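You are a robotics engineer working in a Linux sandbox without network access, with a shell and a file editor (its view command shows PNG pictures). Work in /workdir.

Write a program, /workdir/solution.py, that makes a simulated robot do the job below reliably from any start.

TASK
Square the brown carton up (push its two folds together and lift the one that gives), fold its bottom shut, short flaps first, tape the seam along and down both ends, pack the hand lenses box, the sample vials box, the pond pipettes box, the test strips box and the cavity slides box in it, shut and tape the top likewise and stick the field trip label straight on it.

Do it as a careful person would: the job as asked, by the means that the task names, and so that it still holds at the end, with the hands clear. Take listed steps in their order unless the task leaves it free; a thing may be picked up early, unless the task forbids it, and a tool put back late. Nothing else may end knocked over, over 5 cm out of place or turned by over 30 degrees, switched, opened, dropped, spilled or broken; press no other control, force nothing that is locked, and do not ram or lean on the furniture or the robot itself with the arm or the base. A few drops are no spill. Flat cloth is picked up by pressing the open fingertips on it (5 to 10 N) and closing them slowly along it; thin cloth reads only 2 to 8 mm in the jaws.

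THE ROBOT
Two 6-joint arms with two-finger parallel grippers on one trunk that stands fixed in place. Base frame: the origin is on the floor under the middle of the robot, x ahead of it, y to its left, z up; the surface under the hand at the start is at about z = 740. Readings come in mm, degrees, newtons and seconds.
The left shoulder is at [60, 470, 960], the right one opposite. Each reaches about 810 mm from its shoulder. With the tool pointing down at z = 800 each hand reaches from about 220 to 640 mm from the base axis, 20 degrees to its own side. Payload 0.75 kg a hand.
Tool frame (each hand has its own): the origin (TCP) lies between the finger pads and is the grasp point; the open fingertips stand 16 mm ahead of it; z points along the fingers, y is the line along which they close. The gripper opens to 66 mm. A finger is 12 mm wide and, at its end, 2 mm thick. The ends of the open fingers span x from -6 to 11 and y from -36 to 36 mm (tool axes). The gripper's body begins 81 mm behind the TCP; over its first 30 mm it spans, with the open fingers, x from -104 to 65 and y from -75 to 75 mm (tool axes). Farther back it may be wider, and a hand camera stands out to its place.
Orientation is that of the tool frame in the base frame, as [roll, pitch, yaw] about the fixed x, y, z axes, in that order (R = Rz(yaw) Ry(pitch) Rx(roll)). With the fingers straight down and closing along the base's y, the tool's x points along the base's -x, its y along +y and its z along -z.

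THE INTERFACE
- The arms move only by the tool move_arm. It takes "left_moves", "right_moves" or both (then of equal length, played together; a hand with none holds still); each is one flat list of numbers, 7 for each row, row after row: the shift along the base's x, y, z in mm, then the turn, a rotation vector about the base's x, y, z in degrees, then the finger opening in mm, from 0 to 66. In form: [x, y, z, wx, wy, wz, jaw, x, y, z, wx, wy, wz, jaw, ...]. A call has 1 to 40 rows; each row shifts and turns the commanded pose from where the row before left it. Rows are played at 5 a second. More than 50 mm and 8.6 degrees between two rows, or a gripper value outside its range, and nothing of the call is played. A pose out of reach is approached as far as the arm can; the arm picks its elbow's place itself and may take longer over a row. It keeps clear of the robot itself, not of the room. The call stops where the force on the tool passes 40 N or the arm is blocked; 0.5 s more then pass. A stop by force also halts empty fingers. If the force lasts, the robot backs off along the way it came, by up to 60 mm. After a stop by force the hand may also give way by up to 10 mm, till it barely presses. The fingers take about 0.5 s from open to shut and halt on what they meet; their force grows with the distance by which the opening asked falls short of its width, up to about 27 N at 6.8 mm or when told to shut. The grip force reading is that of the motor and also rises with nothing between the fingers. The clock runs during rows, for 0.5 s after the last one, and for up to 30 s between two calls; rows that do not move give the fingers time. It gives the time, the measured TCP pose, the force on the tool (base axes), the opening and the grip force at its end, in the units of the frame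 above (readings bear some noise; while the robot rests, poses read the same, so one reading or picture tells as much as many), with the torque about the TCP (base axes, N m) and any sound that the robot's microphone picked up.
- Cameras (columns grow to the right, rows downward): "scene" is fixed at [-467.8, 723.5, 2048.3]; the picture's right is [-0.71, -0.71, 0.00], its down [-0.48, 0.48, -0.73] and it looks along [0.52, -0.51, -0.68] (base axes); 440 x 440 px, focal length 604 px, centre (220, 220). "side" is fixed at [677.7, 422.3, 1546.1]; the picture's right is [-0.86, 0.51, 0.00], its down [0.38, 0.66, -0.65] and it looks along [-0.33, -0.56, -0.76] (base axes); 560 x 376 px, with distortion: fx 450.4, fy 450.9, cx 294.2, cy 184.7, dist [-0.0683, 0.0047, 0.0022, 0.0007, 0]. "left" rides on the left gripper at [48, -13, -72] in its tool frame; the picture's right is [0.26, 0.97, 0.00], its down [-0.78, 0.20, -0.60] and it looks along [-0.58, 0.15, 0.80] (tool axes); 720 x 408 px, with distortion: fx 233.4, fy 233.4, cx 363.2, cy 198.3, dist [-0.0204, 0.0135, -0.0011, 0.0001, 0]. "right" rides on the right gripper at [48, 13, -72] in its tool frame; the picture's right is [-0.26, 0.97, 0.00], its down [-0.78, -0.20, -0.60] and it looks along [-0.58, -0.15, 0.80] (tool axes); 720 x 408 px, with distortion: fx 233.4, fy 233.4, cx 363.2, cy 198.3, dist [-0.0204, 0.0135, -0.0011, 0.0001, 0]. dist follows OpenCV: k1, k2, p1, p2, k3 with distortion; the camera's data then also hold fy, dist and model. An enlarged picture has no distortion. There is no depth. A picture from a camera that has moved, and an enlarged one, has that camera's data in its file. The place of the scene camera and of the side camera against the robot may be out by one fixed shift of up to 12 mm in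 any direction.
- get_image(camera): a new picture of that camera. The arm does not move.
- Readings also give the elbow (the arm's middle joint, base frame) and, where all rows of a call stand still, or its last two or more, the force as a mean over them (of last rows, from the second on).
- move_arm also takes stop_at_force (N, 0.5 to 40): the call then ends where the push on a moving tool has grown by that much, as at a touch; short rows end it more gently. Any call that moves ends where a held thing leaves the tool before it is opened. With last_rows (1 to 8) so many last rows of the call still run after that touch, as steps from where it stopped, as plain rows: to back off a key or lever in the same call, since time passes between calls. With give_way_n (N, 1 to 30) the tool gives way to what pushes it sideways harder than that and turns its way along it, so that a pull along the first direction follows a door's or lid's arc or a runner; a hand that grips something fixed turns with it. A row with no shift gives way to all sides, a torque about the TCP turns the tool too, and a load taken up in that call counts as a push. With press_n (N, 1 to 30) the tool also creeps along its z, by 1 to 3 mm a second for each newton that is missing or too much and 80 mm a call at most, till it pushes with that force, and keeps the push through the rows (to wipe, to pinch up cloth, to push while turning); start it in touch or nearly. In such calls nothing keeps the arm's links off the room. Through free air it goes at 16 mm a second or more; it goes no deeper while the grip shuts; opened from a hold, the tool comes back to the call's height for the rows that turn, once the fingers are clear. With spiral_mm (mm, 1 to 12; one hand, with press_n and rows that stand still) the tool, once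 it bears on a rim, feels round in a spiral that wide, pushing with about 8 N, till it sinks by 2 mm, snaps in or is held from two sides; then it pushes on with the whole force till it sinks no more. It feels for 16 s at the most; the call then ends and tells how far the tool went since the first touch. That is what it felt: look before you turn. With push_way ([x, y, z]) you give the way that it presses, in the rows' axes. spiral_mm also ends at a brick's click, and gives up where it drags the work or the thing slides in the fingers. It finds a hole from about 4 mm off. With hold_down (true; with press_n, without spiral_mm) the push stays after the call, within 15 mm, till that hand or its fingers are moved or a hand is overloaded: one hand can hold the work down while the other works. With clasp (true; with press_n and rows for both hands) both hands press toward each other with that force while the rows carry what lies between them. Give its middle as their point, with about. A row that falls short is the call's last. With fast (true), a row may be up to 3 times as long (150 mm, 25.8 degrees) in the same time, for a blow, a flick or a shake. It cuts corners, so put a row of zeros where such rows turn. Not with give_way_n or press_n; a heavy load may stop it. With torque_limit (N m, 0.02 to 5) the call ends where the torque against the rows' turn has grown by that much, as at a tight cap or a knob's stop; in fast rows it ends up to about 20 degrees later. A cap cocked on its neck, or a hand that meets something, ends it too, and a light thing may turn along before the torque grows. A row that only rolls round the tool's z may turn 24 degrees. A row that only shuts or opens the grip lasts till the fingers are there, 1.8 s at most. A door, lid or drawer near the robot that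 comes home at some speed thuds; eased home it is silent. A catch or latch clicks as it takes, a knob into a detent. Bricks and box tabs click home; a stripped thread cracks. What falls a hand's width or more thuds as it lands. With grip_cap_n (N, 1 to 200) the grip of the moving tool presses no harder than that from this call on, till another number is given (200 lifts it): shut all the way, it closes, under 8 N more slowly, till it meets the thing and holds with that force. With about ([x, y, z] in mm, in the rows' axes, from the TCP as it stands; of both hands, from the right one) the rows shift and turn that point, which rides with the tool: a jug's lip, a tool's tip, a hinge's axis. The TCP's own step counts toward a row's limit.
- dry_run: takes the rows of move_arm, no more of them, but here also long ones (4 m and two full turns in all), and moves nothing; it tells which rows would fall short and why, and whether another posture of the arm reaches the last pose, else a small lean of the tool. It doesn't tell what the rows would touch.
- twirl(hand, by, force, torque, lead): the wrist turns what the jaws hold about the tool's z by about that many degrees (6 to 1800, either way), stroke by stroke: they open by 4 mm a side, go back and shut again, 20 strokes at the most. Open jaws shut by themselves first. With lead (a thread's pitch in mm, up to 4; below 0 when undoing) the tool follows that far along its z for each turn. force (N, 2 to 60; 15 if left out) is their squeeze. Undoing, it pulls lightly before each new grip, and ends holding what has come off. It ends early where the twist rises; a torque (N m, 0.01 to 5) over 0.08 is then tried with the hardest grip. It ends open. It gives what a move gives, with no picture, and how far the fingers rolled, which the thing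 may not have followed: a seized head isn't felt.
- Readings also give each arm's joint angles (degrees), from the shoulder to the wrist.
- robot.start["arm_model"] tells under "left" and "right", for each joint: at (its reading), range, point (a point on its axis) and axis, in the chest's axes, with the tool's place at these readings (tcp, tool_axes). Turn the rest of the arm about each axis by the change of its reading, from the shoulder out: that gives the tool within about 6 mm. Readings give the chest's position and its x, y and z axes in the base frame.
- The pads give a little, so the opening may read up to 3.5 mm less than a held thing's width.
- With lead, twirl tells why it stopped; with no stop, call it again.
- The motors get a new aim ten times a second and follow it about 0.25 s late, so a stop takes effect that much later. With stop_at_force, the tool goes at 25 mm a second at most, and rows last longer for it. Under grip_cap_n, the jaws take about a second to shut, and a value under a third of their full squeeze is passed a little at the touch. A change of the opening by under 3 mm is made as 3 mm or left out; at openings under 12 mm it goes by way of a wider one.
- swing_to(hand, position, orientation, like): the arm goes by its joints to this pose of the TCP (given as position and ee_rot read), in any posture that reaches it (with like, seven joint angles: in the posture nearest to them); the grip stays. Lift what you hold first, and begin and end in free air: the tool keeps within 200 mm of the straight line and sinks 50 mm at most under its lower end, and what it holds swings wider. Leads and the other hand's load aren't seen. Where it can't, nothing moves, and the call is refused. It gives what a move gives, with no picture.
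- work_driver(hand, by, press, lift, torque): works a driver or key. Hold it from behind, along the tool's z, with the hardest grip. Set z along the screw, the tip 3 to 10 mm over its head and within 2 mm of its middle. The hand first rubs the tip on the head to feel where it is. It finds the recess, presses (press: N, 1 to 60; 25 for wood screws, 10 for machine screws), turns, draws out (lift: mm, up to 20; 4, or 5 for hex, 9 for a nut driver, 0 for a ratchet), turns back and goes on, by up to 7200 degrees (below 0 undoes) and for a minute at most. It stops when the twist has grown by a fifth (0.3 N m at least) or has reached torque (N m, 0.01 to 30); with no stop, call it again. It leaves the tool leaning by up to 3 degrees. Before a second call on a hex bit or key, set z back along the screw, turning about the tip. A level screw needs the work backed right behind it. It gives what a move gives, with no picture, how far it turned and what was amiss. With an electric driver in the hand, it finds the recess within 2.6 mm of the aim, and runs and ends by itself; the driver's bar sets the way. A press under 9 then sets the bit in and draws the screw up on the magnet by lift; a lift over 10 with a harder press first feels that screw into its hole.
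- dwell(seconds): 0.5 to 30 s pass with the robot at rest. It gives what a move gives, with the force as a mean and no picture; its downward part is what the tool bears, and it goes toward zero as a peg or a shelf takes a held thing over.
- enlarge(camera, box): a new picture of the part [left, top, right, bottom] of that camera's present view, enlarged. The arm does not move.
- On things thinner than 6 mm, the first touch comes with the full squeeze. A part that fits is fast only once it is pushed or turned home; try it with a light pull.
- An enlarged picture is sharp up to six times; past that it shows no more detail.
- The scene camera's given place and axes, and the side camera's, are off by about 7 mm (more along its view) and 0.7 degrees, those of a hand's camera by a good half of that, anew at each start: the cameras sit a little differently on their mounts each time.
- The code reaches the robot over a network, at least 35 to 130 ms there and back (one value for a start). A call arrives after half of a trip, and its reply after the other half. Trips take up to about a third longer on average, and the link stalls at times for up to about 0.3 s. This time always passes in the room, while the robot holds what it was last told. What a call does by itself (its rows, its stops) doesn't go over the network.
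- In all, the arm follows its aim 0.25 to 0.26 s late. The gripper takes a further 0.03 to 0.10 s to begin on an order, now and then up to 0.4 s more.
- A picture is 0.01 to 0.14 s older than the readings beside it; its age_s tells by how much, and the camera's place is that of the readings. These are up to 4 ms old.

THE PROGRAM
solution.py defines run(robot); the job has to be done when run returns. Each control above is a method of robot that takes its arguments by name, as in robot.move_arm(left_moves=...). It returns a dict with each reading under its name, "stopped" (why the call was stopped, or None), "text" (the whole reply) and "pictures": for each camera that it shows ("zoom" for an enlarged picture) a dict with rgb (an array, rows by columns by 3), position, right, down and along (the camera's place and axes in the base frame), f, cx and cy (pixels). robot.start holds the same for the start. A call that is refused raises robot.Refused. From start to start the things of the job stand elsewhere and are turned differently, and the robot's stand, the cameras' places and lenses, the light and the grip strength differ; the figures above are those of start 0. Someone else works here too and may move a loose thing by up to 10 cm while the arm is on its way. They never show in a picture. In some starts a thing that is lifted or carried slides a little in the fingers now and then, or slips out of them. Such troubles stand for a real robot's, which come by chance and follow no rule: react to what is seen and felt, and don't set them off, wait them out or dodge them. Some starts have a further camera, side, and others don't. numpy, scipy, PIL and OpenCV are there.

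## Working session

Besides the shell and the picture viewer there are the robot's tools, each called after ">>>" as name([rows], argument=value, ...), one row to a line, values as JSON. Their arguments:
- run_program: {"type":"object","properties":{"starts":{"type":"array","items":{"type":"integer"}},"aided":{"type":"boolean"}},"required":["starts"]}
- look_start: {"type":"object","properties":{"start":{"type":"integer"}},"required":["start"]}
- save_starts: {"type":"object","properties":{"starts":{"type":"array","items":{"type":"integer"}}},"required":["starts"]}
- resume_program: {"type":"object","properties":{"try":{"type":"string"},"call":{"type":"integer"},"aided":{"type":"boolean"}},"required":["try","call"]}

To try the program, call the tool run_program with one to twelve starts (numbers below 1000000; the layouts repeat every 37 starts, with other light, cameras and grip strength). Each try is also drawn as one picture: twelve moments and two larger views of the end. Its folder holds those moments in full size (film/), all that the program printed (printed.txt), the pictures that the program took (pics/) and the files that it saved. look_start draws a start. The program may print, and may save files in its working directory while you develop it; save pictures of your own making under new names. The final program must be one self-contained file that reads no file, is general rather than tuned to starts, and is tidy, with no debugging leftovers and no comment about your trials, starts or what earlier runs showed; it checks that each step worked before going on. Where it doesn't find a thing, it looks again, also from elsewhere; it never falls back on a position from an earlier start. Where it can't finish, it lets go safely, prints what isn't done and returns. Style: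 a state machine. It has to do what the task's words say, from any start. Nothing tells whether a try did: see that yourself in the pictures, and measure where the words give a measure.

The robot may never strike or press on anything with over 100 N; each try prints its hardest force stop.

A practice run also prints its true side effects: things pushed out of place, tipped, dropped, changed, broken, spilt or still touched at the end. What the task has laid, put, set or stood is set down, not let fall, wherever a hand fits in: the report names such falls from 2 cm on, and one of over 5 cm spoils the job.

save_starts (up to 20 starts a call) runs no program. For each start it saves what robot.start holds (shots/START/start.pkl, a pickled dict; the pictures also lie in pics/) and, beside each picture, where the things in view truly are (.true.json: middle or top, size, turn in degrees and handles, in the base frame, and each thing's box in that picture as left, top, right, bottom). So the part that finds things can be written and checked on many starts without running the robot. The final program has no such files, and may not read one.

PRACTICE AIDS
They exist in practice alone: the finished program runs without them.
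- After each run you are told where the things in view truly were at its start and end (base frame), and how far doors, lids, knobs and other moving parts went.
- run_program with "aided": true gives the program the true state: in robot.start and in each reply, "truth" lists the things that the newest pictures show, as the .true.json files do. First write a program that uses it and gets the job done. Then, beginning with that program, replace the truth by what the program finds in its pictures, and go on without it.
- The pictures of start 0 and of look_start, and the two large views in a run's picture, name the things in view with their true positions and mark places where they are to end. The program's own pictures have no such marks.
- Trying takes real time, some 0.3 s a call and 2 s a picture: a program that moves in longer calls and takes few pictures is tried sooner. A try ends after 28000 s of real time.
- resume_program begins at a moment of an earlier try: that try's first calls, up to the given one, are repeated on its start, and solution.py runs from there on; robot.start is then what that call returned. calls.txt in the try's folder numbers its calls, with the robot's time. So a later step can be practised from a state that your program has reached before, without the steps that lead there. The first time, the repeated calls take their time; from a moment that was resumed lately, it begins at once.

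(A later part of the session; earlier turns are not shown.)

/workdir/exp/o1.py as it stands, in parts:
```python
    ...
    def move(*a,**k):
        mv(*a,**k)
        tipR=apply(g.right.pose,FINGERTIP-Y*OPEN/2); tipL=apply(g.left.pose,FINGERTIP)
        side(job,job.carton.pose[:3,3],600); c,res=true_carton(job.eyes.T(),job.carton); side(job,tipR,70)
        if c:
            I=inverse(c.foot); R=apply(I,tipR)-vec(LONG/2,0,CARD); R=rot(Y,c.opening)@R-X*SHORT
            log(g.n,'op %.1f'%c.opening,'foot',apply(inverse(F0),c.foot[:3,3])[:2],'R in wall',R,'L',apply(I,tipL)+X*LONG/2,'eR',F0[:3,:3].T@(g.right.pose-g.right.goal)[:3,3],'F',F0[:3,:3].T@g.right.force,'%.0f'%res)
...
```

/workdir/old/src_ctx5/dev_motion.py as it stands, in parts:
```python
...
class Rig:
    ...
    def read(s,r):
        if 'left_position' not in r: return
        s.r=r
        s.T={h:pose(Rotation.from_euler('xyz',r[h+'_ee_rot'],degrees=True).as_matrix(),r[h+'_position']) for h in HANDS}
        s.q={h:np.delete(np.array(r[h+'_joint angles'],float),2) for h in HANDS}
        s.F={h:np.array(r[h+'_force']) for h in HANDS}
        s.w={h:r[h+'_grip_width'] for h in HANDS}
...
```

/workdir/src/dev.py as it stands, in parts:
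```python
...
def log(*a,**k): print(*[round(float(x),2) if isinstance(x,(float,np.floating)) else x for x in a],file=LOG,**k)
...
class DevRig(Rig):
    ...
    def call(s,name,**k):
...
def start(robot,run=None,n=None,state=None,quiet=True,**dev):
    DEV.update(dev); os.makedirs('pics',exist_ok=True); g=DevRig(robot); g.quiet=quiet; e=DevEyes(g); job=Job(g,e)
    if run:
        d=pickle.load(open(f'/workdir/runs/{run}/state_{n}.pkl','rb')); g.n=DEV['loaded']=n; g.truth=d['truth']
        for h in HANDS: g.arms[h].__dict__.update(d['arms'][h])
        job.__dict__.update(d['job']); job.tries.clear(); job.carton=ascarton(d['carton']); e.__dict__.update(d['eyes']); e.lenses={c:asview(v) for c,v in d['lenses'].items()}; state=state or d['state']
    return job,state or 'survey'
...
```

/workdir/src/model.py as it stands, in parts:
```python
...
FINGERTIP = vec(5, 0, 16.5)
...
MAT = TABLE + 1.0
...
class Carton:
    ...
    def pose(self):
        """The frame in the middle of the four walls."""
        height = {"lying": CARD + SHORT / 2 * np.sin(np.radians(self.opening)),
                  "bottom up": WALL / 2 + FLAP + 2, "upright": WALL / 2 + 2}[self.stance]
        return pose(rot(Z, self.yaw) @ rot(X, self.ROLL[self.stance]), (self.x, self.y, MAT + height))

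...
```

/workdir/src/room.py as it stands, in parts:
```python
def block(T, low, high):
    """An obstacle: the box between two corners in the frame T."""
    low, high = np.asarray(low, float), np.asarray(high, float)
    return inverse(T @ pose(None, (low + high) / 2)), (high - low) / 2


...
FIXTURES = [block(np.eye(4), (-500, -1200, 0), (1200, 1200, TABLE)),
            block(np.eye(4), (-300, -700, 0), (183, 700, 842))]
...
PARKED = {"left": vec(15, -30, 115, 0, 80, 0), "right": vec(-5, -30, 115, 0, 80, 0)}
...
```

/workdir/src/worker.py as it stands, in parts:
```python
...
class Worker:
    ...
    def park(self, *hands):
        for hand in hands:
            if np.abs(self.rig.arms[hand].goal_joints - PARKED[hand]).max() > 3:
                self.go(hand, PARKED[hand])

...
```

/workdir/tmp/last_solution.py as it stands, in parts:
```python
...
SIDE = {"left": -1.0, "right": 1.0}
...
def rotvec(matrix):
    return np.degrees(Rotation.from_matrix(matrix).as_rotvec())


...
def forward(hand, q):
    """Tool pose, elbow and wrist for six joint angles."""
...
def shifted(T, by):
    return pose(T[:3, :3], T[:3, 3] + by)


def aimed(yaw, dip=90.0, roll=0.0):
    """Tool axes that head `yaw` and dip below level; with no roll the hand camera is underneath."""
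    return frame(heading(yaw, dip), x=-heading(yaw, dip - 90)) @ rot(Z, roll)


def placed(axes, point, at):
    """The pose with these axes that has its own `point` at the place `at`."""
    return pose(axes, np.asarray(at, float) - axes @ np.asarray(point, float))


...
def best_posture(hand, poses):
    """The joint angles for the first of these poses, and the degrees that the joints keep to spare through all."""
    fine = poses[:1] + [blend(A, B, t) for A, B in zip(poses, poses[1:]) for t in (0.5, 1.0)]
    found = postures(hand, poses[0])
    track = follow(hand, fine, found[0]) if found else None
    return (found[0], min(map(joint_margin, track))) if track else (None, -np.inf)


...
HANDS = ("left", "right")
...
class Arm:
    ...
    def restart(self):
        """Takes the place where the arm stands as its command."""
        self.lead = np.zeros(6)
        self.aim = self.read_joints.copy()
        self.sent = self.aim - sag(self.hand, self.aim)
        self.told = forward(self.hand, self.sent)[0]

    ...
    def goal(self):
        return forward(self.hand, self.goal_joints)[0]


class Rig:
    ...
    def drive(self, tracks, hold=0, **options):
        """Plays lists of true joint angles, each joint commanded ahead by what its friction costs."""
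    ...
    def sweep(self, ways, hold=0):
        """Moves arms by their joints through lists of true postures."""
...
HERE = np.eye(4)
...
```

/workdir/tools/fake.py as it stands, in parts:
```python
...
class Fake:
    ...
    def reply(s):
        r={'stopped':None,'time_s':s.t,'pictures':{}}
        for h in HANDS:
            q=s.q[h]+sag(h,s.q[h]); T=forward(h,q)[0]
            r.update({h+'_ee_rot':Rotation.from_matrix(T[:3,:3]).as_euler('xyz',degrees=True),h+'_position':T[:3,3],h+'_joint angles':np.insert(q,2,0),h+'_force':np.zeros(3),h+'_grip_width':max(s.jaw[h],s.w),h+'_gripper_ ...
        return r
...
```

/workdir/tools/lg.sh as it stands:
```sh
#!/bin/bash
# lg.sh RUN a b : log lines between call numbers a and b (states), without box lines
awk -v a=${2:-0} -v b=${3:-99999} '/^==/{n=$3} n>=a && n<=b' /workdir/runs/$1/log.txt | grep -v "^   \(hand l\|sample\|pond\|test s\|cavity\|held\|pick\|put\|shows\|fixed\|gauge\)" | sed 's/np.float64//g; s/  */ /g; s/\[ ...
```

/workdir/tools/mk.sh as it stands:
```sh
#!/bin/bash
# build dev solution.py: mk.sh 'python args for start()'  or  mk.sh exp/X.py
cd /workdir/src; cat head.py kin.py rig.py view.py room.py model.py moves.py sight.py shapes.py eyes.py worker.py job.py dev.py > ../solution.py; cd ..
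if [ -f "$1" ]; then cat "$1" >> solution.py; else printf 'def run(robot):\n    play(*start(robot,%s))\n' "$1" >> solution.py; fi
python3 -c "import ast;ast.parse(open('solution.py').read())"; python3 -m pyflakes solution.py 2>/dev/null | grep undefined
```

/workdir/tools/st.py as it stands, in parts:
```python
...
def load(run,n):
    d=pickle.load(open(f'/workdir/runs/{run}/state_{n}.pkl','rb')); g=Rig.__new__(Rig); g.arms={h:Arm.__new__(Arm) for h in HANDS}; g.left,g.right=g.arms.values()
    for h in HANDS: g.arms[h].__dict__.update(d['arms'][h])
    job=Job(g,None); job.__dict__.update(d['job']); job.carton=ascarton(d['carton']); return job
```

```bash
cd /workdir
cat > exp/s2.py <<'E'
def run(robot):
    job,_=start(robot); g=job.rig; job.things=lambda *a: FIXTURES+[block(HERE,(150,-800,700),(900,500,830))]
    np.set_printoptions(precision=2)
    def probe(tag,h='right'):
        a=g.arms[h]; E=[]
        for s in (1,-1):
            q=PARKED[h]; g.drive({h:[q+1.3*s,q+2.5*s,q+2.5*s,q+2*s,q+1.5*s,q+s,q+.5*s,q]},1)
            E.append([*(a.pose-a.goal)[:3,3],*rotvec(a.pose[:3,:3]@a.goal[:3,:3].T)])
        log(tag,np.mean(E,0))
    def resync(h='right'):
        a=g.arms[h]; T=forward(h,a.sent)[0]; before=a.read.copy()
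        r=g.call('swing_to',hand=h,position=T[:3,3].round(1).tolist(),orientation=Rotation.from_matrix(T[:3,:3]).as_euler('xyz',degrees=True).round(2).tolist(),like=np.insert(a.sent,2,0).tolist())
        log('swing',(a.read-before)[:3,3],(a.read-T)[:3,3],r['text'][:300].replace('\n',' | ')); a.told=T
    job.park(*HANDS); probe('base'); resync(); probe('after swing')
    for k,(x,y,yaw,dip) in enumerate(((380,-330,90,90),(330,-420,30,70),(420,-300,90,90))):
        T=placed(aimed(yaw,dip),FINGERTIP,(x,y,MAT+12))
        g.sweep({'right':[best_posture('right',[shifted(T,120*Z)])[0]]}); g.move(right=T,step=15)
        try: g.move(right=shifted(T,-70*Z),step=3+2*k)
        except Trouble as t: log(t); log(g.reply['text'][:900].replace('\n',' | ')) if k==0 else 0
        log('stands',g.right.pose[:3,3],g.right.force)
        g.move(right=shifted(g.right.pose,120*Z)); g.sweep({'right':[PARKED['right']]}); probe('after stop'); resync(); probe('after swing')
E
tools/mk.sh exp/s2.py; true
```

```text
(no output)
```

>>> run_program(starts=[40], aided=true)

```text
start 40: the program ran to its end; ended at 81 s after 36 calls; force stops 2, the hardest at 54 N; side effects: none; picture: runs/111_start40/film.png
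truly, at the start (base frame, mm): brown carton middle [352.0, -262.0, 743.0], turned -100.0 degrees; hand lenses box middle [301.0, 65.0, 756.0], turned 169.0 degrees; brown carton inside top [313.0, -256.0, 815.0], turned -100.0 degrees; sample vials box middle [374.0, -25.0, 757.0], turned -18.0 degrees; pond pipettes box middle [400.0, 89.0, 754.0], turned -89.0 degrees; test strips box middle [520.0, 184.0, 753.0], turned 179.0 degrees; cavity slides box middle [500.0, 88.0, 751.0], turned 158.0 degrees; field trip label middle [635.0, -134.0, 815.0], turned -106.0 degrees; brown carton left top flap middle [434.0, -241.0, 750.0], turned to 0.0 degrees (shut 90.0, open 0.0); brown carton front top flap middle [432.0, -276.0, 743.0], turned to 0.0 degrees (shut 90.0, open 0.0); brown carton left wall middle [358.0, -228.0, 750.0], turned to 2.0 degrees (shut 90.0, open 0.0); brown carton back top flap middle [408.0, -414.0, 752.0], turned to 0.0 degrees (shut 90.0, open 0.0); brown carton back wall middle [328.0, -400.0, 752.0], turned to 178.0 degrees (shut 90.0, open 0.0); brown carton left bottom flap middle [281.0, -215.0, 750.0], turned to 0.0 degrees (shut 90.0, open 0.0); brown carton front bottom flap middle [271.0, -249.0, 743.0], turned to 0.0 degrees (shut 90.0, open 0.0); brown carton right wall middle [322.0, -435.0, 746.0], turned to 2.0 degrees (shut 90.0, open 0.0)
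truly, at the end (base frame, mm): brown carton middle [353.0, -261.0, 743.0], turned -100.0 degrees; hand lenses box middle [301.0, 65.0, 756.0], turned 169.0 degrees; brown carton inside top [314.0, -255.0, 815.0], turned -100.0 degrees; sample vials box middle [374.0, -25.0, 757.0], turned -18.0 degrees; pond pipettes box middle [400.0, 89.0, 754.0], turned -89.0 degrees; test strips box middle [520.0, 184.0, 753.0], turned 179.0 degrees; cavity slides box middle [500.0, 88.0, 751.0], turned 158.0 degrees; field trip label middle [635.0, -134.0, 815.0], turned -106.0 degrees; brown carton right wall middle [324.0, -434.0, 746.0], turned to 2.0 degrees (shut 90.0, open 0.0); brown carton back wall middle [330.0, -399.0, 752.0], turned to 178.0 degrees (shut 90.0, open 0.0); brown carton right bottom flap middle [247.0, -421.0, 746.0], turned to 0.0 degrees (shut 90.0, open 0.0); brown carton back bottom flap middle [249.0, -385.0, 752.0], turned to 0.0 degrees (shut 90.0, open 0.0); brown carton back top flap middle [410.0, -413.0, 752.0], turned to 0.0 degrees (shut 90.0, open 0.0); red tape gun middle [481.0, -624.0, 769.0], turned 10.0 degrees; brown carton front bottom flap middle [273.0, -248.0, 743.0], turned to 0.0 degrees (shut 90.0, open 0.0); brown carton front top flap middle [434.0, -275.0, 743.0], turned to 0.1 degrees (shut 90.0, open 0.0)
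truly, parts that move: brown carton left top flap turns from 90 (shut) to 0 (open) degrees: 0 at the start, 0 to 0 on the way, 0 at the end; brown carton front top flap turns from 90 (shut) to 0 (open) degrees: 0 at the start, 0 to 0.1 on the way, 0.1 at the end; brown carton left wall turns from 90 (shut) to 0 (open) degrees: 2 at the start, 2 to 2 on the way, 2 at the end; brown carton back top flap turns from 90 (shut) to 0 (open) degrees: 0 at the start, 0 to 0 on the way, 0 at the end; brown carton back wall turns from 90 (shut) to 0 (open) degrees: 178 at the start, 178 to 178 on the way, 178 at the end; brown carton left bottom flap turns from 90 (shut) to 0 (open) degrees: 0 at the start, 0 to 0 on the way, 0 at the end; brown carton front bottom flap turns from 90 (shut) to 0 (open) degrees: 0 at the start, 0 to 0 on the way, 0 at the end; brown carton right wall turns from 90 (shut) to 0 (open) degrees: 2 at the start, 2 to 2 on the way, 2 at the end
```

```bash
cd /workdir && cut -c1-1100 runs/111_start40/log.txt
```

```text
base [-0.68  0.58 -1.29  0.12  0.29 -0.02]
swing [-0.1  0.  -0.2] [ 0.03  0.09 -0.67] time_s: 11.0 | left_position: [302.0, 405.9, 1081.0] | left_ee_rot: [-179.9, 15.4, 165.1] | left_force: [3.5, -0.5, 3.2] | left_torque: [-0.01, 0.21, -0.01] | left_grip_width: 66.1 | left_gripper_force: 0.0 | left_joint angles: [14.8, -30.6, 0.0, 115.8, 0.1, 79.4, -0.2] | left_elbow: [-38.0, 496.1, 1248.1] | right_po
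after swing [ 0.42 -0.82 -0.29 -0.22  0.27 -0.26]
10 t23 r p[ 379.6 -324.7  770.1] e[-0.4  0.3 70.6] F[-1.  0.  1.] w66.1 stopped in row 5 (right hand): the force on the tool passed its limit at 54 N (the readings are from after the stop); the commanded pose is now the measured one
a move fell short: stopped in row 5 (right hand): the force on the tool passed its limit at 54 N (the readings are from after the stop); the commanded pose is now the measured one
time_s: 23.3 | left_position: [301.6, 406.0, 1080.6] | left_ee_rot: [-180.0, 15.4, 165.1] | left_force: [3.0, -0.5, 3.3] | left_torque: [0.0, 0.22, -0.03] | left_grip_width: 66.1 | left_gripper_force: 0.0 | left_joint angles: [14.8, -30.7, 0.0, 116.0, 0.1, 79.4, -0.2] | left_elbow: [-39.1, 495.9, 1248.2] | right_position: [379.6, -324.7, 770.1] | right_ee_rot: [179.9, 0.1, -89.9] | right_force: [-0.8, 0.2, 1.2] | right_torque: [0.15, -0.11, -0.09] | right_grip_width: 66.1 | right_gripper_force: 0.2 | right_joint angles: [24.4, 23.4, 0.0, 120.3, 0.1, 36.4, -65.8] | right_elbow: [217.9, -398.2, 1212.1] | right joints allow a turn about the tool's z of: [240.0, -110.0] | chest position: [-0.0, 0.2, 960.0] | chest axes: [[1.0, 0.0001, 0.0], [-0.0001, 1.0, 0.0], [0.0, 0.0, 1.0]] | stops so far: 1, the hardest at 54 N | stopped in row 5 (right hand): the force on the tool passed its limit at 54 N (the readings are from after the stop)
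stands [ 379.6 -324.7  770.1] [-0.8  0.2  1.2]
after stop [ 0.72  0.28 -0.59  0.11  0.14 -0.12]
swing [-1.1 -0.2 -0.6] [ 0.33 -0.51 -0.47] time_s: 34.0 | left_position: [301.6, 405.9, 1080.3] | left_ee_rot: [-180.0, 15.5, 165.0] | left_force: [0.2, 0.5, 1.5] | left_torque: [0.01, 0.15, -0.03] | left_grip_width: 66.1 | left_gripper_force: 0.0 | left_joint angles: [14.8, -30.8, 0.0, 116.1, 0.1, 79.3, -0.2] | left_elbow: [-39.1, 495.9, 1248.2] | right_posi
after swing [ 0.02 -1.17 -0.24 -0.08  0.21 -0.13]
the right arm cannot reach [ 329. -420.  700.]
stands [ 327.66 -419.15  771.13] [-7.4 -3.2 14. ]
after stop [ 1.47 -0.72 -0.29 -0.03  0.2   0.04]
swing [-0.8  0.3 -2.3] [ 0.13 -1.71 -1.67] time_s: 53.0 | left_position: [301.6, 405.8, 1080.4] | left_ee_rot: [-180.0, 15.6, 165.0] | left_force: [0.9, 0.8, 0.3] | left_torque: [-0.05, 0.08, 0.01] | left_grip_width: 66.1 | left_gripper_force: 0.1 | left_joint angles: [14.9, -30.8, 0.0, 116.1, 0.0, 79.2, -0.2] | left_elbow: [-39.1, 495.9, 1248.2] | right_posi
after swing [-0.03 -0.52 -0.89 -0.27  0.22 -0.08]
29 t65 r p[ 421.  -293.6  769.8] e[ 1.   1.4 70.3] F[-0. -0.  2.] w66.1 stopped in row 4 (right hand): the force on the tool passed its limit at 52 N (the readings are from after the stop); the commanded pose is now the measured one
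a move fell short: stopped in row 4 (right hand): the force on the tool passed its limit at 52 N (the readings are from after the stop); the commanded pose is now the measured one
stands [ 421.  -293.6  769.8] [-0.5 -0.2  1.6]
after stop [-1.73 -1.82 -2.14  0.08  0.39 -0.14]
swing [ 0.7  2.7 -1.6] [-1.47 -1.11 -2.47] time_s: 75.7 | left_position: [301.8, 406.3, 1081.0] | left_ee_rot: [-179.9, 15.5, 165.1] | left_force: [-2.3, -0.1, -1.5] | left_torque: [0.0, -0.15, 0.05] | left_grip_width: 66.1 | left_gripper_force: 0.0 | left_joint angles: [14.7, -30.8, 0.0, 115.9, 0.2, 79.3, -0.3] | left_elbow: [-39.1, 495.9, 1248.2] | right_po
after swing [-0.98 -0.12 -1.69 -0.17  0.32 -0.15]
```

```bash
cd /workdir && cat > tmp/c2.py <<'E'
import sys
exec(open('/workdir/tools/lib.py').read())
np.set_printoptions(precision=1,suppress=True,linewidth=200)
for run in sys.argv[1:]:
    print(run)
    for f in sorted(glob.glob(f'/workdir/runs/{run}/state_*.pkl'),key=lambda f:int(f.split('_')[-1][:-4])):
        d=pickle.load(open(f,'rb')); out=[]
        for h in HANDS:
            a=d['arms'][h]; A,R=forward(h,a['aim'])[0],a['read']
            out+=[h[0]+('P' if np.abs(a['aim']+a['offsets']-PARKED[h]).max()<3 else ' '),(R-A)[:3,3],rotvec(R[:3,:3]@A[:3,:3].T)] if np.abs(a['aim']+a['offsets']-PARKED[h]).max()<3 else []
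        if out: print('  ',d['n'],d['state'][:14],*out)
E
python3 tmp/c2.py 108_start40 108_start27 108_start13; tools/lg.sh 108_start40 110 175
```

```text
108_start40
   124 drag_carton lP [ 0.5 -0.1  3.4] [ 0.  -0.2  0. ] rP [-1.5  1.5  0.8] [ 0.1 -0.3  0.1]
   131 take_stock lP [ 0.5 -0.1  5.5] [-0.  -0.4  0. ]
   158 drag_carton lP [ 0.6  2.2 -0.8] [ 0.1 -0.5  0.1] rP [ 4.8 -1.   2.6] [ 0.3 -0.4  0.2]
   169 open_carton lP [-0.7  2.5 -1.8] [ 0.3 -0.3  0. ]
   399 clear_site rP [-2.8 -1.2  2. ] [ 0.  -0.7 -0.8]
   400 drag_carton lP [-4.8  0.7  7.2] [ 0.1 -0.4  0.1] rP [-2.7 -1.4  2.8] [ 0.  -0.8 -0.8]
   446 take_stock lP [-3.   1.4 10.7] [ 0.  -0.2  0.1]
   472 open_carton lP [1.  0.4 2. ] [-0.3 -0.5 -0.2] rP [0.7 4.1 5.2] [ 0.8 -0.1 -0. ]
   525 drag_carton lP [-4.9  2.5  8.9] [-0.2 -0.6 -0.2] rP [ 5.3 -2.9  4.1] [-0.5 -0.2  0.6]
   570 take_stock lP [-6.7  3.6  7.7] [-0.1 -0.3 -0.1]
   596 open_carton lP [-0.4  1.7  0.4] [ 0.2 -0.4 -0. ] rP [4.1 3.5 8.3] [ 0.8 -0.2  0.4]
108_start27
   38 clear_site lP [-1.9  0.6  4. ] [ 0.1 -0.2 -0.1] rP [-1.3  0.1 -0.3] [0.1 0.1 0. ]
   47 take_stock rP [-3.  -0.9 -1.3] [-0.1  0.2  0.1]
   75 clear_site lP [-2.3 -2.1 10.1] [ 0.5 -1.2  0. ] rP [ 0.1  0.9 -2.3] [ 0.2  0.8 -0.3]
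   158 drag_carton lP [ 0.1 -0.6 10.8] [ 0.5 -1.1 -0.2] rP [ 0.9  0.4 -0.1] [ 0.2  0.7 -0.3]
   171 open_carton lP [-0.2 -0.2 14. ] [ 0.4 -1.3 -0. ]
   213 open_carton lP [-0.4  3.7  9.9] [-0.3 -0.5 -0.3] rP [3.6 2.  3.9] [-0.3 -0.3  0.4]
   449 hold_flaps lP [ 1.4 -1.7 -0.5] [ 0.1 -0.6  0.1] rP [ 2.3  3.  -2. ] [-0.3  0.3  0.2]
   454 check_flaps rP [ 3.   2.6 -0.6] [-0.3  0.2  0.1]
   457 fetch_gun rP [ 3.   2.6 -0.6] [-0.3  0.2  0.1]
   645 pack_boxes lP [-1.1 -3.6 -0.1] [-0.2 -0.4  0. ]
   687 pack_boxes lP [-0.2 -3.1 -1.6] [-0.1 -0.2 -0. ]
   733 pack_boxes lP [-0.  -0.1 -1.1] [-0.2 -0.2  0. ]
   778 pack_boxes lP [-0.6 -3.1 -1.1] [-0.1 -0.1  0.2]
   823 pack_boxes lP [-0.2 -0.5  0.3] [ 0.3 -0.4  0.3]
   824 fold_short_fla lP [-0.2 -0.5  0.3] [ 0.3 -0.4  0.3] rP [1.3 3.3 1.6] [-0.1 -0.7  0.5]
   976 hold_flaps lP [ 3.1  0.8 16. ] [ 0.4 -1.1 -0.7] rP [2.1 3.6 5.7] [ 0.4 -0.3 -0.1]
   981 check_flaps rP [2.8 3.  7.2] [ 0.4 -0.4 -0.3]
   984 fetch_gun rP [2.8 3.  7.2] [ 0.4 -0.4 -0.3]
   1103 lay_label lP [-1.4  4.8 15.2] [ 0.4 -1.1 -0.6]
   1142 check_label lP [ 0.5 -0.9 13. ] [ 0.2 -1.1 -0.9]
108_start13
   38 clear_site lP [ 0.5  0.3 -0.6] [ 0.2 -0.2  0.1] rP [-0.3  0.1  1.3] [ 0.1 -0.3 -0.1]
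   95 drag_carton lP [0.4 0.6 0.8] [ 0.  -0.3  0. ] rP [-1.9 -1.2  1.1] [-0.2 -0.3 -0.1]
   106 open_carton lP [-0.8 -0.  -0.3] [ 0.  -0.3 -0.1]
   359 bring_back lP [-1.5  1.5  8.4] [ 0.4 -0.6 -0.4] rP [-0.  -0.8  0.5] [0.  0.5 0.1]
   399 splay_flaps lP [-2.3  1.7  8.3] [ 0.4 -0.7 -0.1] rP [0.1 0.  0.7] [-0.1  0.5  0.4]
   470 pack_boxes lP [-3.1  1.3  8. ] [ 0.2 -0.3 -0.3]
   516 pack_boxes lP [-3.2  1.9  6.9] [ 0.5 -0.4 -0.1]
   562 pack_boxes lP [-3.4  2.4  7.9] [ 0.5 -0.4 -0.6]
   574 take_stock rP [-3.6  0.4  4.5] [-0.1 -0.2  0.5]
   591 pack_boxes lP [ 1.3 -2.5 10.2] [-0.6 -1.3 -0.5] rP [ 1.3 -0.4 -2. ] [ 0.1  0.6 -0. ]
   634 pack_boxes lP [-0.5 -1.2 10.5] [-0.6 -1.1 -0.3]
   645 take_stock rP [-1.8  0.7 -0.4] [ 0.  -0.1 -0.1]
   659 pack_boxes lP [ 2.  -2.  10.8] [-0.9 -1.6 -0.2] rP [ 0.2  0.1 -2.5] [0.  0.4 0.2]
   701 pack_boxes lP [0.4 0.4 9.9] [-0.3 -1.2  0. ]
   702 fold_short_fla lP [0.4 0.5 9.9] [-0.3 -1.2  0. ] rP [-0.7  0.8  0.8] [-0.2 -0.2  0.1]
   768 hold_flaps lP [ 1.   0.3 20.1] [ 0.3 -0.7  1.9] rP [-0.2 -1.9  0.7] [0.  0.8 0.3]
   773 check_flaps rP [ 0.2 -2.1  1.8] [0.  0.7 0.3]
   777 take_stock rP [ 0.2 -2.1  1.8] [0.  0.7 0.3]
   790 hold_flaps lP [ 1.2  1.  18.2] [ 0.3 -0.8  1.6] rP [ 0.7 -0.9 -2.2] [-0.2  0.7 -0.4]
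   795 check_flaps rP [ 1.3 -1.  -0.5] [-0.1  0.6 -0.5]
   799 take_stock rP [ 1.3 -1.  -0.5] [-0.1  0.6 -0.5]
   812 hold_flaps lP [ 1.7 -0.4 19.2] [ 0.5 -0.4  1.6] rP [ 1.  -1.  -3.3] [0.1 0.8 0.2]
   817 check_flaps rP [ 1.6 -1.3 -2.2] [ 0.2  0.7 -0. ]
   821 take_stock rP [ 1.6 -1.3 -2.2] [ 0.2  0.7 -0. ]
   834 hold_flaps lP [ 1.1 -0.  18.9] [ 0.  -0.4  1.6] rP [ 1.2 -1.  -2.3] [-0.3  0.7 -0.4]
   839 check_flaps rP [ 1.5 -0.9 -1.1] [-0.3  0.6 -0.4]
   842 fetch_gun rP [ 1.5 -0.9 -1.1] [-0.3  0.6 -0.4]
   960 lay_label lP [ 1.5  2.4 18.6] [ 0.4 -0.3  2.1]
   1003 check_label lP [ 1.4  2.1 18.6] [ 0.4 -0.4  1.8]
== drag_carton 124 t175
 C #128 Rscsi 395 0.98 d0.8 ly [351.4 -325. -99.3 2. ] [0 0 0 0] | err [1.1 -1.3 0.1 0. ] [0 0 0 0] 
130 t182 r p[351.6 -337.1 772.4] e[0.7 2.3 8.5] F[-0. -0. 2.] w65.2 stopped in row 8 (right hand): the force on the tool passed its limit at 49 N 
!! TROUBLE drag_carton 130 a move fell short: stopped in row 8 (right hand): the force on the tool passed its limit at 49 N 
 PEEK 131 Bb=0 Bt=0 Bw=178 Fb=0 Ft=0 Lw=2 Rb=-0 Rt=-0 Rw=2
== take_stock 131 t0
 C #136 Rscsi 415 0.96 d0.8 ly [350.1 -325.3 -99.4 3.3] [0 0 0 0] | err [-0.3 -1.7 0.1 1.3] [0 0 0 0] 
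 C #142 LRscsi 586 0.93 d0.7 ly [350.7 -326.2 -99.3 2.8] [0 0 0 0] | err [0.6 -2.6 0.1 0.8] [0 0 0 0] 
== clear_site 158 t0
== drag_carton 158 t0
 C #162 Rscsi 398 0.97 d0.8 ly [351.2 -324.7 -99.3 2.8] [0 0 0 0] | err [0.8 -1.1 0.1 0.8] [0 0 0 0] 
 C #169 Rscsi 383 0.97 d0.8 ly [352.7 -195.5 -90.7 2.8] [0 0 0 0] | err [0.4 -0.6 -0.1 0.8] [0 0 0 0] 
== open_carton 169 t0
 C #175 LRscsi 410 0.96 d0.7 ly [353.1 -196.3 -90.7 2.8] [0 0 0 0] | err [1. -1.4 -0. 0.8] [0 0 0 0] 
 span 351.07 351.12 15.6 2.21 8.62
 C #193 LRscsi 70 0.16 d1.4 NONE | true [346.1 -113. -92.6 34.7] [1 0 0 0] 
 lookout carton right
 C #198 scsiLRscsi 142 0.14 d1.1 NONE | true [346. -113. -92.8 34.7] [1 0 0 0] 
 lookout carton left
 C #203 scsiLRscsi 258 0.17 d0.9 NONE | true [346.2 -113. -92.7 34.7] [0 0 0 0] 
 lookout carton right
 C #208 scsiLRscsi 378 0.17 d0.5 NONE | true [346.1 -113. -92.6 34.7] [1 0 0 0] 
 lookout carton right
 C #213 scsiLRscsi 462 0.16 d0.5 NONE | true [346. -112.9 -92.7 34.7] [1 0 0 0] 
 lookout carton left
 C #218 scsiLRscsi 506 0.15 d0.5 NONE | true [346.2 -113. -92.8 34.7] [0 0 0 0] 
 lookout carton left
 C #223 scsiLRscsi 543 0.14 d0.5 NONE | true [346. -112.9 -92.5 34.7] [1 0 0 0] 
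 lookout carton left
 C #228 scsiLRscsi 595 0.14 d0.4 NONE | true [346.2 -112.8 -92.5 34.7] [0 0 0 0] 
!! TROUBLE open_carton 228 the carton is not to be seen
 PEEK 229 Bb=0 Bt=0 Bw=145 Lb=0 Lw=35 Rb=-0 Rt=-0 Rw=35
```

```bash
cd /workdir
cat > exp/s2.py <<'E'
def run(robot):
    job,_=start(robot); g=job.rig; job.things=lambda *a: FIXTURES+[block(HERE,(150,-800,700),(900,500,830))]
    np.set_printoptions(precision=1); rng=np.random.default_rng(1)
    def probe(tag,h):
        a=g.arms[h]; E=[]
        for s in (1,-1):
            q=PARKED[h]; g.drive({h:[q+1.3*s,q+2.5*s,q+2.5*s,q+2*s,q+1.5*s,q+s,q+.5*s,q]},1)
            E.append([*(a.pose-a.goal)[:3,3],*rotvec(a.pose[:3,:3]@a.goal[:3,:3].T)])
        log(h,tag,np.mean(E,0))
    def resync(h):
        a=g.arms[h]; T=forward(h,a.sent)[0]; before=a.read.copy()
        r=g.call('swing_to',hand=h,position=T[:3,3].round(1).tolist(),orientation=Rotation.from_matrix(T[:3,:3]).as_euler('xyz',degrees=True).round(2).tolist(),like=np.insert(a.sent,2,0).tolist())
        log('    swing',(a.read-T)[:3,3],[f'{k}={v}' for k,v in r.items() if not k.startswith(('left','right','chest','text','pict','truth'))]); a.told=T
    job.park(*HANDS)
    for h in HANDS:
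        a=g.arms[h]; probe('base',h); probe('base',h)
        for k in range(3):
            a.told=shifted(a.told,rng.normal(size=3)*8); probe('spoilt',h); resync(h); probe('after swing',h)
        for more in (0,3):
            T=placed(aimed(0,20),FINGERTIP,(800,-SIDE[h]*450,1050)); g.sweep({h:[best_posture(h,[T])[0]]})
            r=g.call('move_arm',**{h+'_moves':[20,0,0,0,0,0,66]*6+[-20,0,0,0,0,0,66]*more}); log(a.read[:3,3],a.told[:3,3],r['stopped'],{k:v for k,v in r.items() if 'reach' in k})
            a.restart(); g.sweep({h:[PARKED[h]]}); probe('after restart',h); resync(h); probe('after swing',h)
E
tools/mk.sh exp/s2.py; true
```

```text
(no output)
```

>>> run_program(starts=[40], aided=true)

```text
start 40: the program ran to its end; ended at 168 s after 72 calls; force stops 0; side effects: none; picture: runs/112_start40/film.png
truly, at the start (base frame, mm): brown carton middle [352.0, -262.0, 743.0], turned -100.0 degrees; hand lenses box middle [301.0, 65.0, 756.0], turned 169.0 degrees; brown carton inside top [313.0, -256.0, 815.0], turned -100.0 degrees; sample vials box middle [374.0, -25.0, 757.0], turned -18.0 degrees; pond pipettes box middle [400.0, 89.0, 754.0], turned -89.0 degrees; test strips box middle [520.0, 184.0, 753.0], turned 179.0 degrees; cavity slides box middle [500.0, 88.0, 751.0], turned 158.0 degrees; field trip label middle [635.0, -134.0, 815.0], turned -106.0 degrees; brown carton left top flap middle [434.0, -241.0, 750.0], turned to 0.0 degrees (shut 90.0, open 0.0); brown carton front top flap middle [432.0, -276.0, 743.0], turned to 0.0 degrees (shut 90.0, open 0.0); brown carton left wall middle [358.0, -228.0, 750.0], turned to 2.0 degrees (shut 90.0, open 0.0); brown carton back top flap middle [408.0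, -414.0, 752.0], turned to 0.0 degrees (shut 90.0, open 0.0); brown carton back wall middle [328.0, -400.0, 752.0], turned to 178.0 degrees (shut 90.0, open 0.0); brown carton left bottom flap middle [281.0, -215.0, 750.0], turned to 0.0 degrees (shut 90.0, open 0.0); brown carton front bottom flap middle [271.0, -249.0, 743.0], turned to 0.0 degrees (shut 90.0, open 0.0); brown carton right wall middle [322.0, -435.0, 746.0], turned to 2.0 degrees (shut 90.0, open 0.0)
truly, at the end (base frame, mm): brown carton middle [352.0, -262.0, 743.0], turned -100.0 degrees; hand lenses box middle [301.0, 65.0, 756.0], turned 169.0 degrees; brown carton inside top [313.0, -256.0, 815.0], turned -100.0 degrees; sample vials box middle [374.0, -25.0, 757.0], turned -18.0 degrees; pond pipettes box middle [400.0, 89.0, 754.0], turned -89.0 degrees; test strips box middle [520.0, 184.0, 753.0], turned 179.0 degrees; cavity slides box middle [500.0, 88.0, 751.0], turned 158.0 degrees; field trip label middle [635.0, -134.0, 815.0], turned -106.0 degrees; brown carton right wall middle [322.0, -435.0, 746.0], turned to 2.0 degrees (shut 90.0, open 0.0); brown carton back wall middle [328.0, -400.0, 752.0], turned to 178.0 degrees (shut 90.0, open 0.0); brown carton right bottom flap middle [246.0, -422.0, 746.0], turned to -0.0 degrees (shut 90.0, open 0.0); brown carton back top flap middle [408.0, -414.0, 752.0], turned to 0.0 degrees (shut 90.0, open 0.0); brown carton back bottom flap middle [248.0, -386.0, 752.0], turned to 0.0 degrees (shut 90.0, open 0.0); red tape gun middle [481.0, -624.0, 769.0], turned 10.0 degrees; brown carton front top flap middle [432.0, -276.0, 743.0], turned to 0.0 degrees (shut 90.0, open 0.0); brown carton front bottom flap middle [271.0, -249.0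, 743.0], turned to 0.0 degrees (shut 90.0, open 0.0)
truly, parts that move: brown carton left top flap turns from 90 (shut) to 0 (open) degrees: 0 at the start, 0 to 0 on the way, 0 at the end; brown carton front top flap turns from 90 (shut) to 0 (open) degrees: 0 at the start, 0 to 0 on the way, 0 at the end; brown carton left wall turns from 90 (shut) to 0 (open) degrees: 2 at the start, 2 to 2 on the way, 2 at the end; brown carton back top flap turns from 90 (shut) to 0 (open) degrees: 0 at the start, 0 to 0 on the way, 0 at the end; brown carton back wall turns from 90 (shut) to 0 (open) degrees: 178 at the start, 178 to 178 on the way, 178 at the end; brown carton left bottom flap turns from 90 (shut) to 0 (open) degrees: 0 at the start, 0 to 0 on the way, 0 at the end; brown carton front bottom flap turns from 90 (shut) to 0 (open) degrees: 0 at the start, 0 to 0 on the way, 0 at the end; brown carton right wall turns from 90 (shut) to 0 (open) degrees: 2 at the start, 2 to 2 on the way, 2 at the end
```

```bash
cd /workdir && cut -c1-420 runs/112_start40/log.txt | grep -v "^[0-9]* t[0-9]"
```

```text
left base [-0.9  0.4 -1.4  0.   0.3  0. ]
left base [ 0.5  0.3 -1.5  0.1  0.3 -0. ]
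left spoilt [-2.9 -7.2 -5.   0.   0.1  0.2]
    swing [-2.2  0.3 -5.9] ['stopped=None', 'time_s=20.7']
left after swing [ 0.3 -0.4 -0.3  0.2  0.3 -0.1]
left spoilt [10.  -6.5 -3.9  0.2  0.3 -0.1]
    swing [ 1.6 -1.4 -3.3] ['stopped=None', 'time_s=31.3']
left after swing [ 0.3 -0.2 -0.8  0.1  0.4  0.1]
left spoilt [ 4.7 -4.6 -3.2 -0.   0.3  0. ]
    swing [ 1.8 -0.6 -3.7] ['stopped=None', 'time_s=41.8']
left after swing [ 0.4 -0.2 -1.   0.1  0.2  0.1]
[ 829.4  451.9 1057.8] [ 787.2  451.9 1073.3] None {'left hand out of reach, approached as far as the arm can': 'row 3 (row 3: the arm is stretched; short by 18.0 mm and 0.0 degrees)'}
left after restart [ 1.7  0.2 -6.5  0.2  0.4 -0.4]
    swing [-1.2  1.3 -6.2] ['stopped=None', 'time_s=61.6']
left after swing [-0.  -0.5 -1.9  0.1  0.2  0.2]
[ 829.8  450.9 1057.5] [ 787.2  451.9 1073.3] None {'left hand out of reach, approached as far as the arm can': 'row 3 (row 3: the arm is stretched; short by 18.0 mm and 0.0 degrees)'}
left after restart [ 0.   1.  -7.2  0.1  0.5  0.1]
    swing [-1.6  1.8 -6.5] ['stopped=None', 'time_s=81.6']
left after swing [-0.9 -0.3 -1.1  0.1  0.3  0.2]
right base [-0.3 -0.5 -0.4 -0.2  0.3 -0.2]
right base [ 0.5 -1.  -0.9 -0.2  0.4 -0.2]
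right spoilt [-2.5 -1.  -5.7 -0.2  0.3 -0.1]
    swing [-2.6 -0.7 -5.5] ['stopped=None', 'time_s=101.8']
right after swing [-0.3 -0.3 -1.  -0.2  0.2 -0.1]
right spoilt [ 5.9  0.4  3.4 -0.1  0.3 -0.1]
    swing [ 1.1  0.2 -3.2] ['stopped=None', 'time_s=112.4']
right after swing [ 0.4 -1.5 -0.1 -0.2  0.2  0.1]
right spoilt [-5.8  0.3  1.6 -0.1  0.1 -0.1]
    swing [-2.3 -1.1 -1.6] ['stopped=None', 'time_s=122.9']
right after swing [ 0.4 -0.7 -1.3 -0.1  0.2 -0.2]
[ 830.1 -446.6 1057.3] [ 787.2 -448.3 1073.3] None {'right hand out of reach, approached as far as the arm can': 'row 3 (row 3: the arm is stretched; short by 20.0 mm and 0.0 degrees)'}
right after restart [-0.4 -3.4 -5.5  0.1  0.5 -0.3]
    swing [-2.6 -1.2 -5.6] ['stopped=None', 'time_s=142.9']
right after swing [-0.  -0.3 -0.1 -0.1  0.3 -0.1]
[ 829.4 -446.1 1059.5] [ 787.2 -448.3 1073.3] None {'right hand out of reach, approached as far as the arm can': 'row 3 (row 3: the arm is stretched; short by 17.0 mm and 0.0 degrees)'}
right after restart [ 2.4 -2.2 -8.3 -0.   0.7 -0.1]
    swing [-0.9 -1.3 -9.3] ['stopped=None', 'time_s=162.7']
right after swing [ 0.4 -0.  -1.4 -0.2  0.3 -0.1]
```

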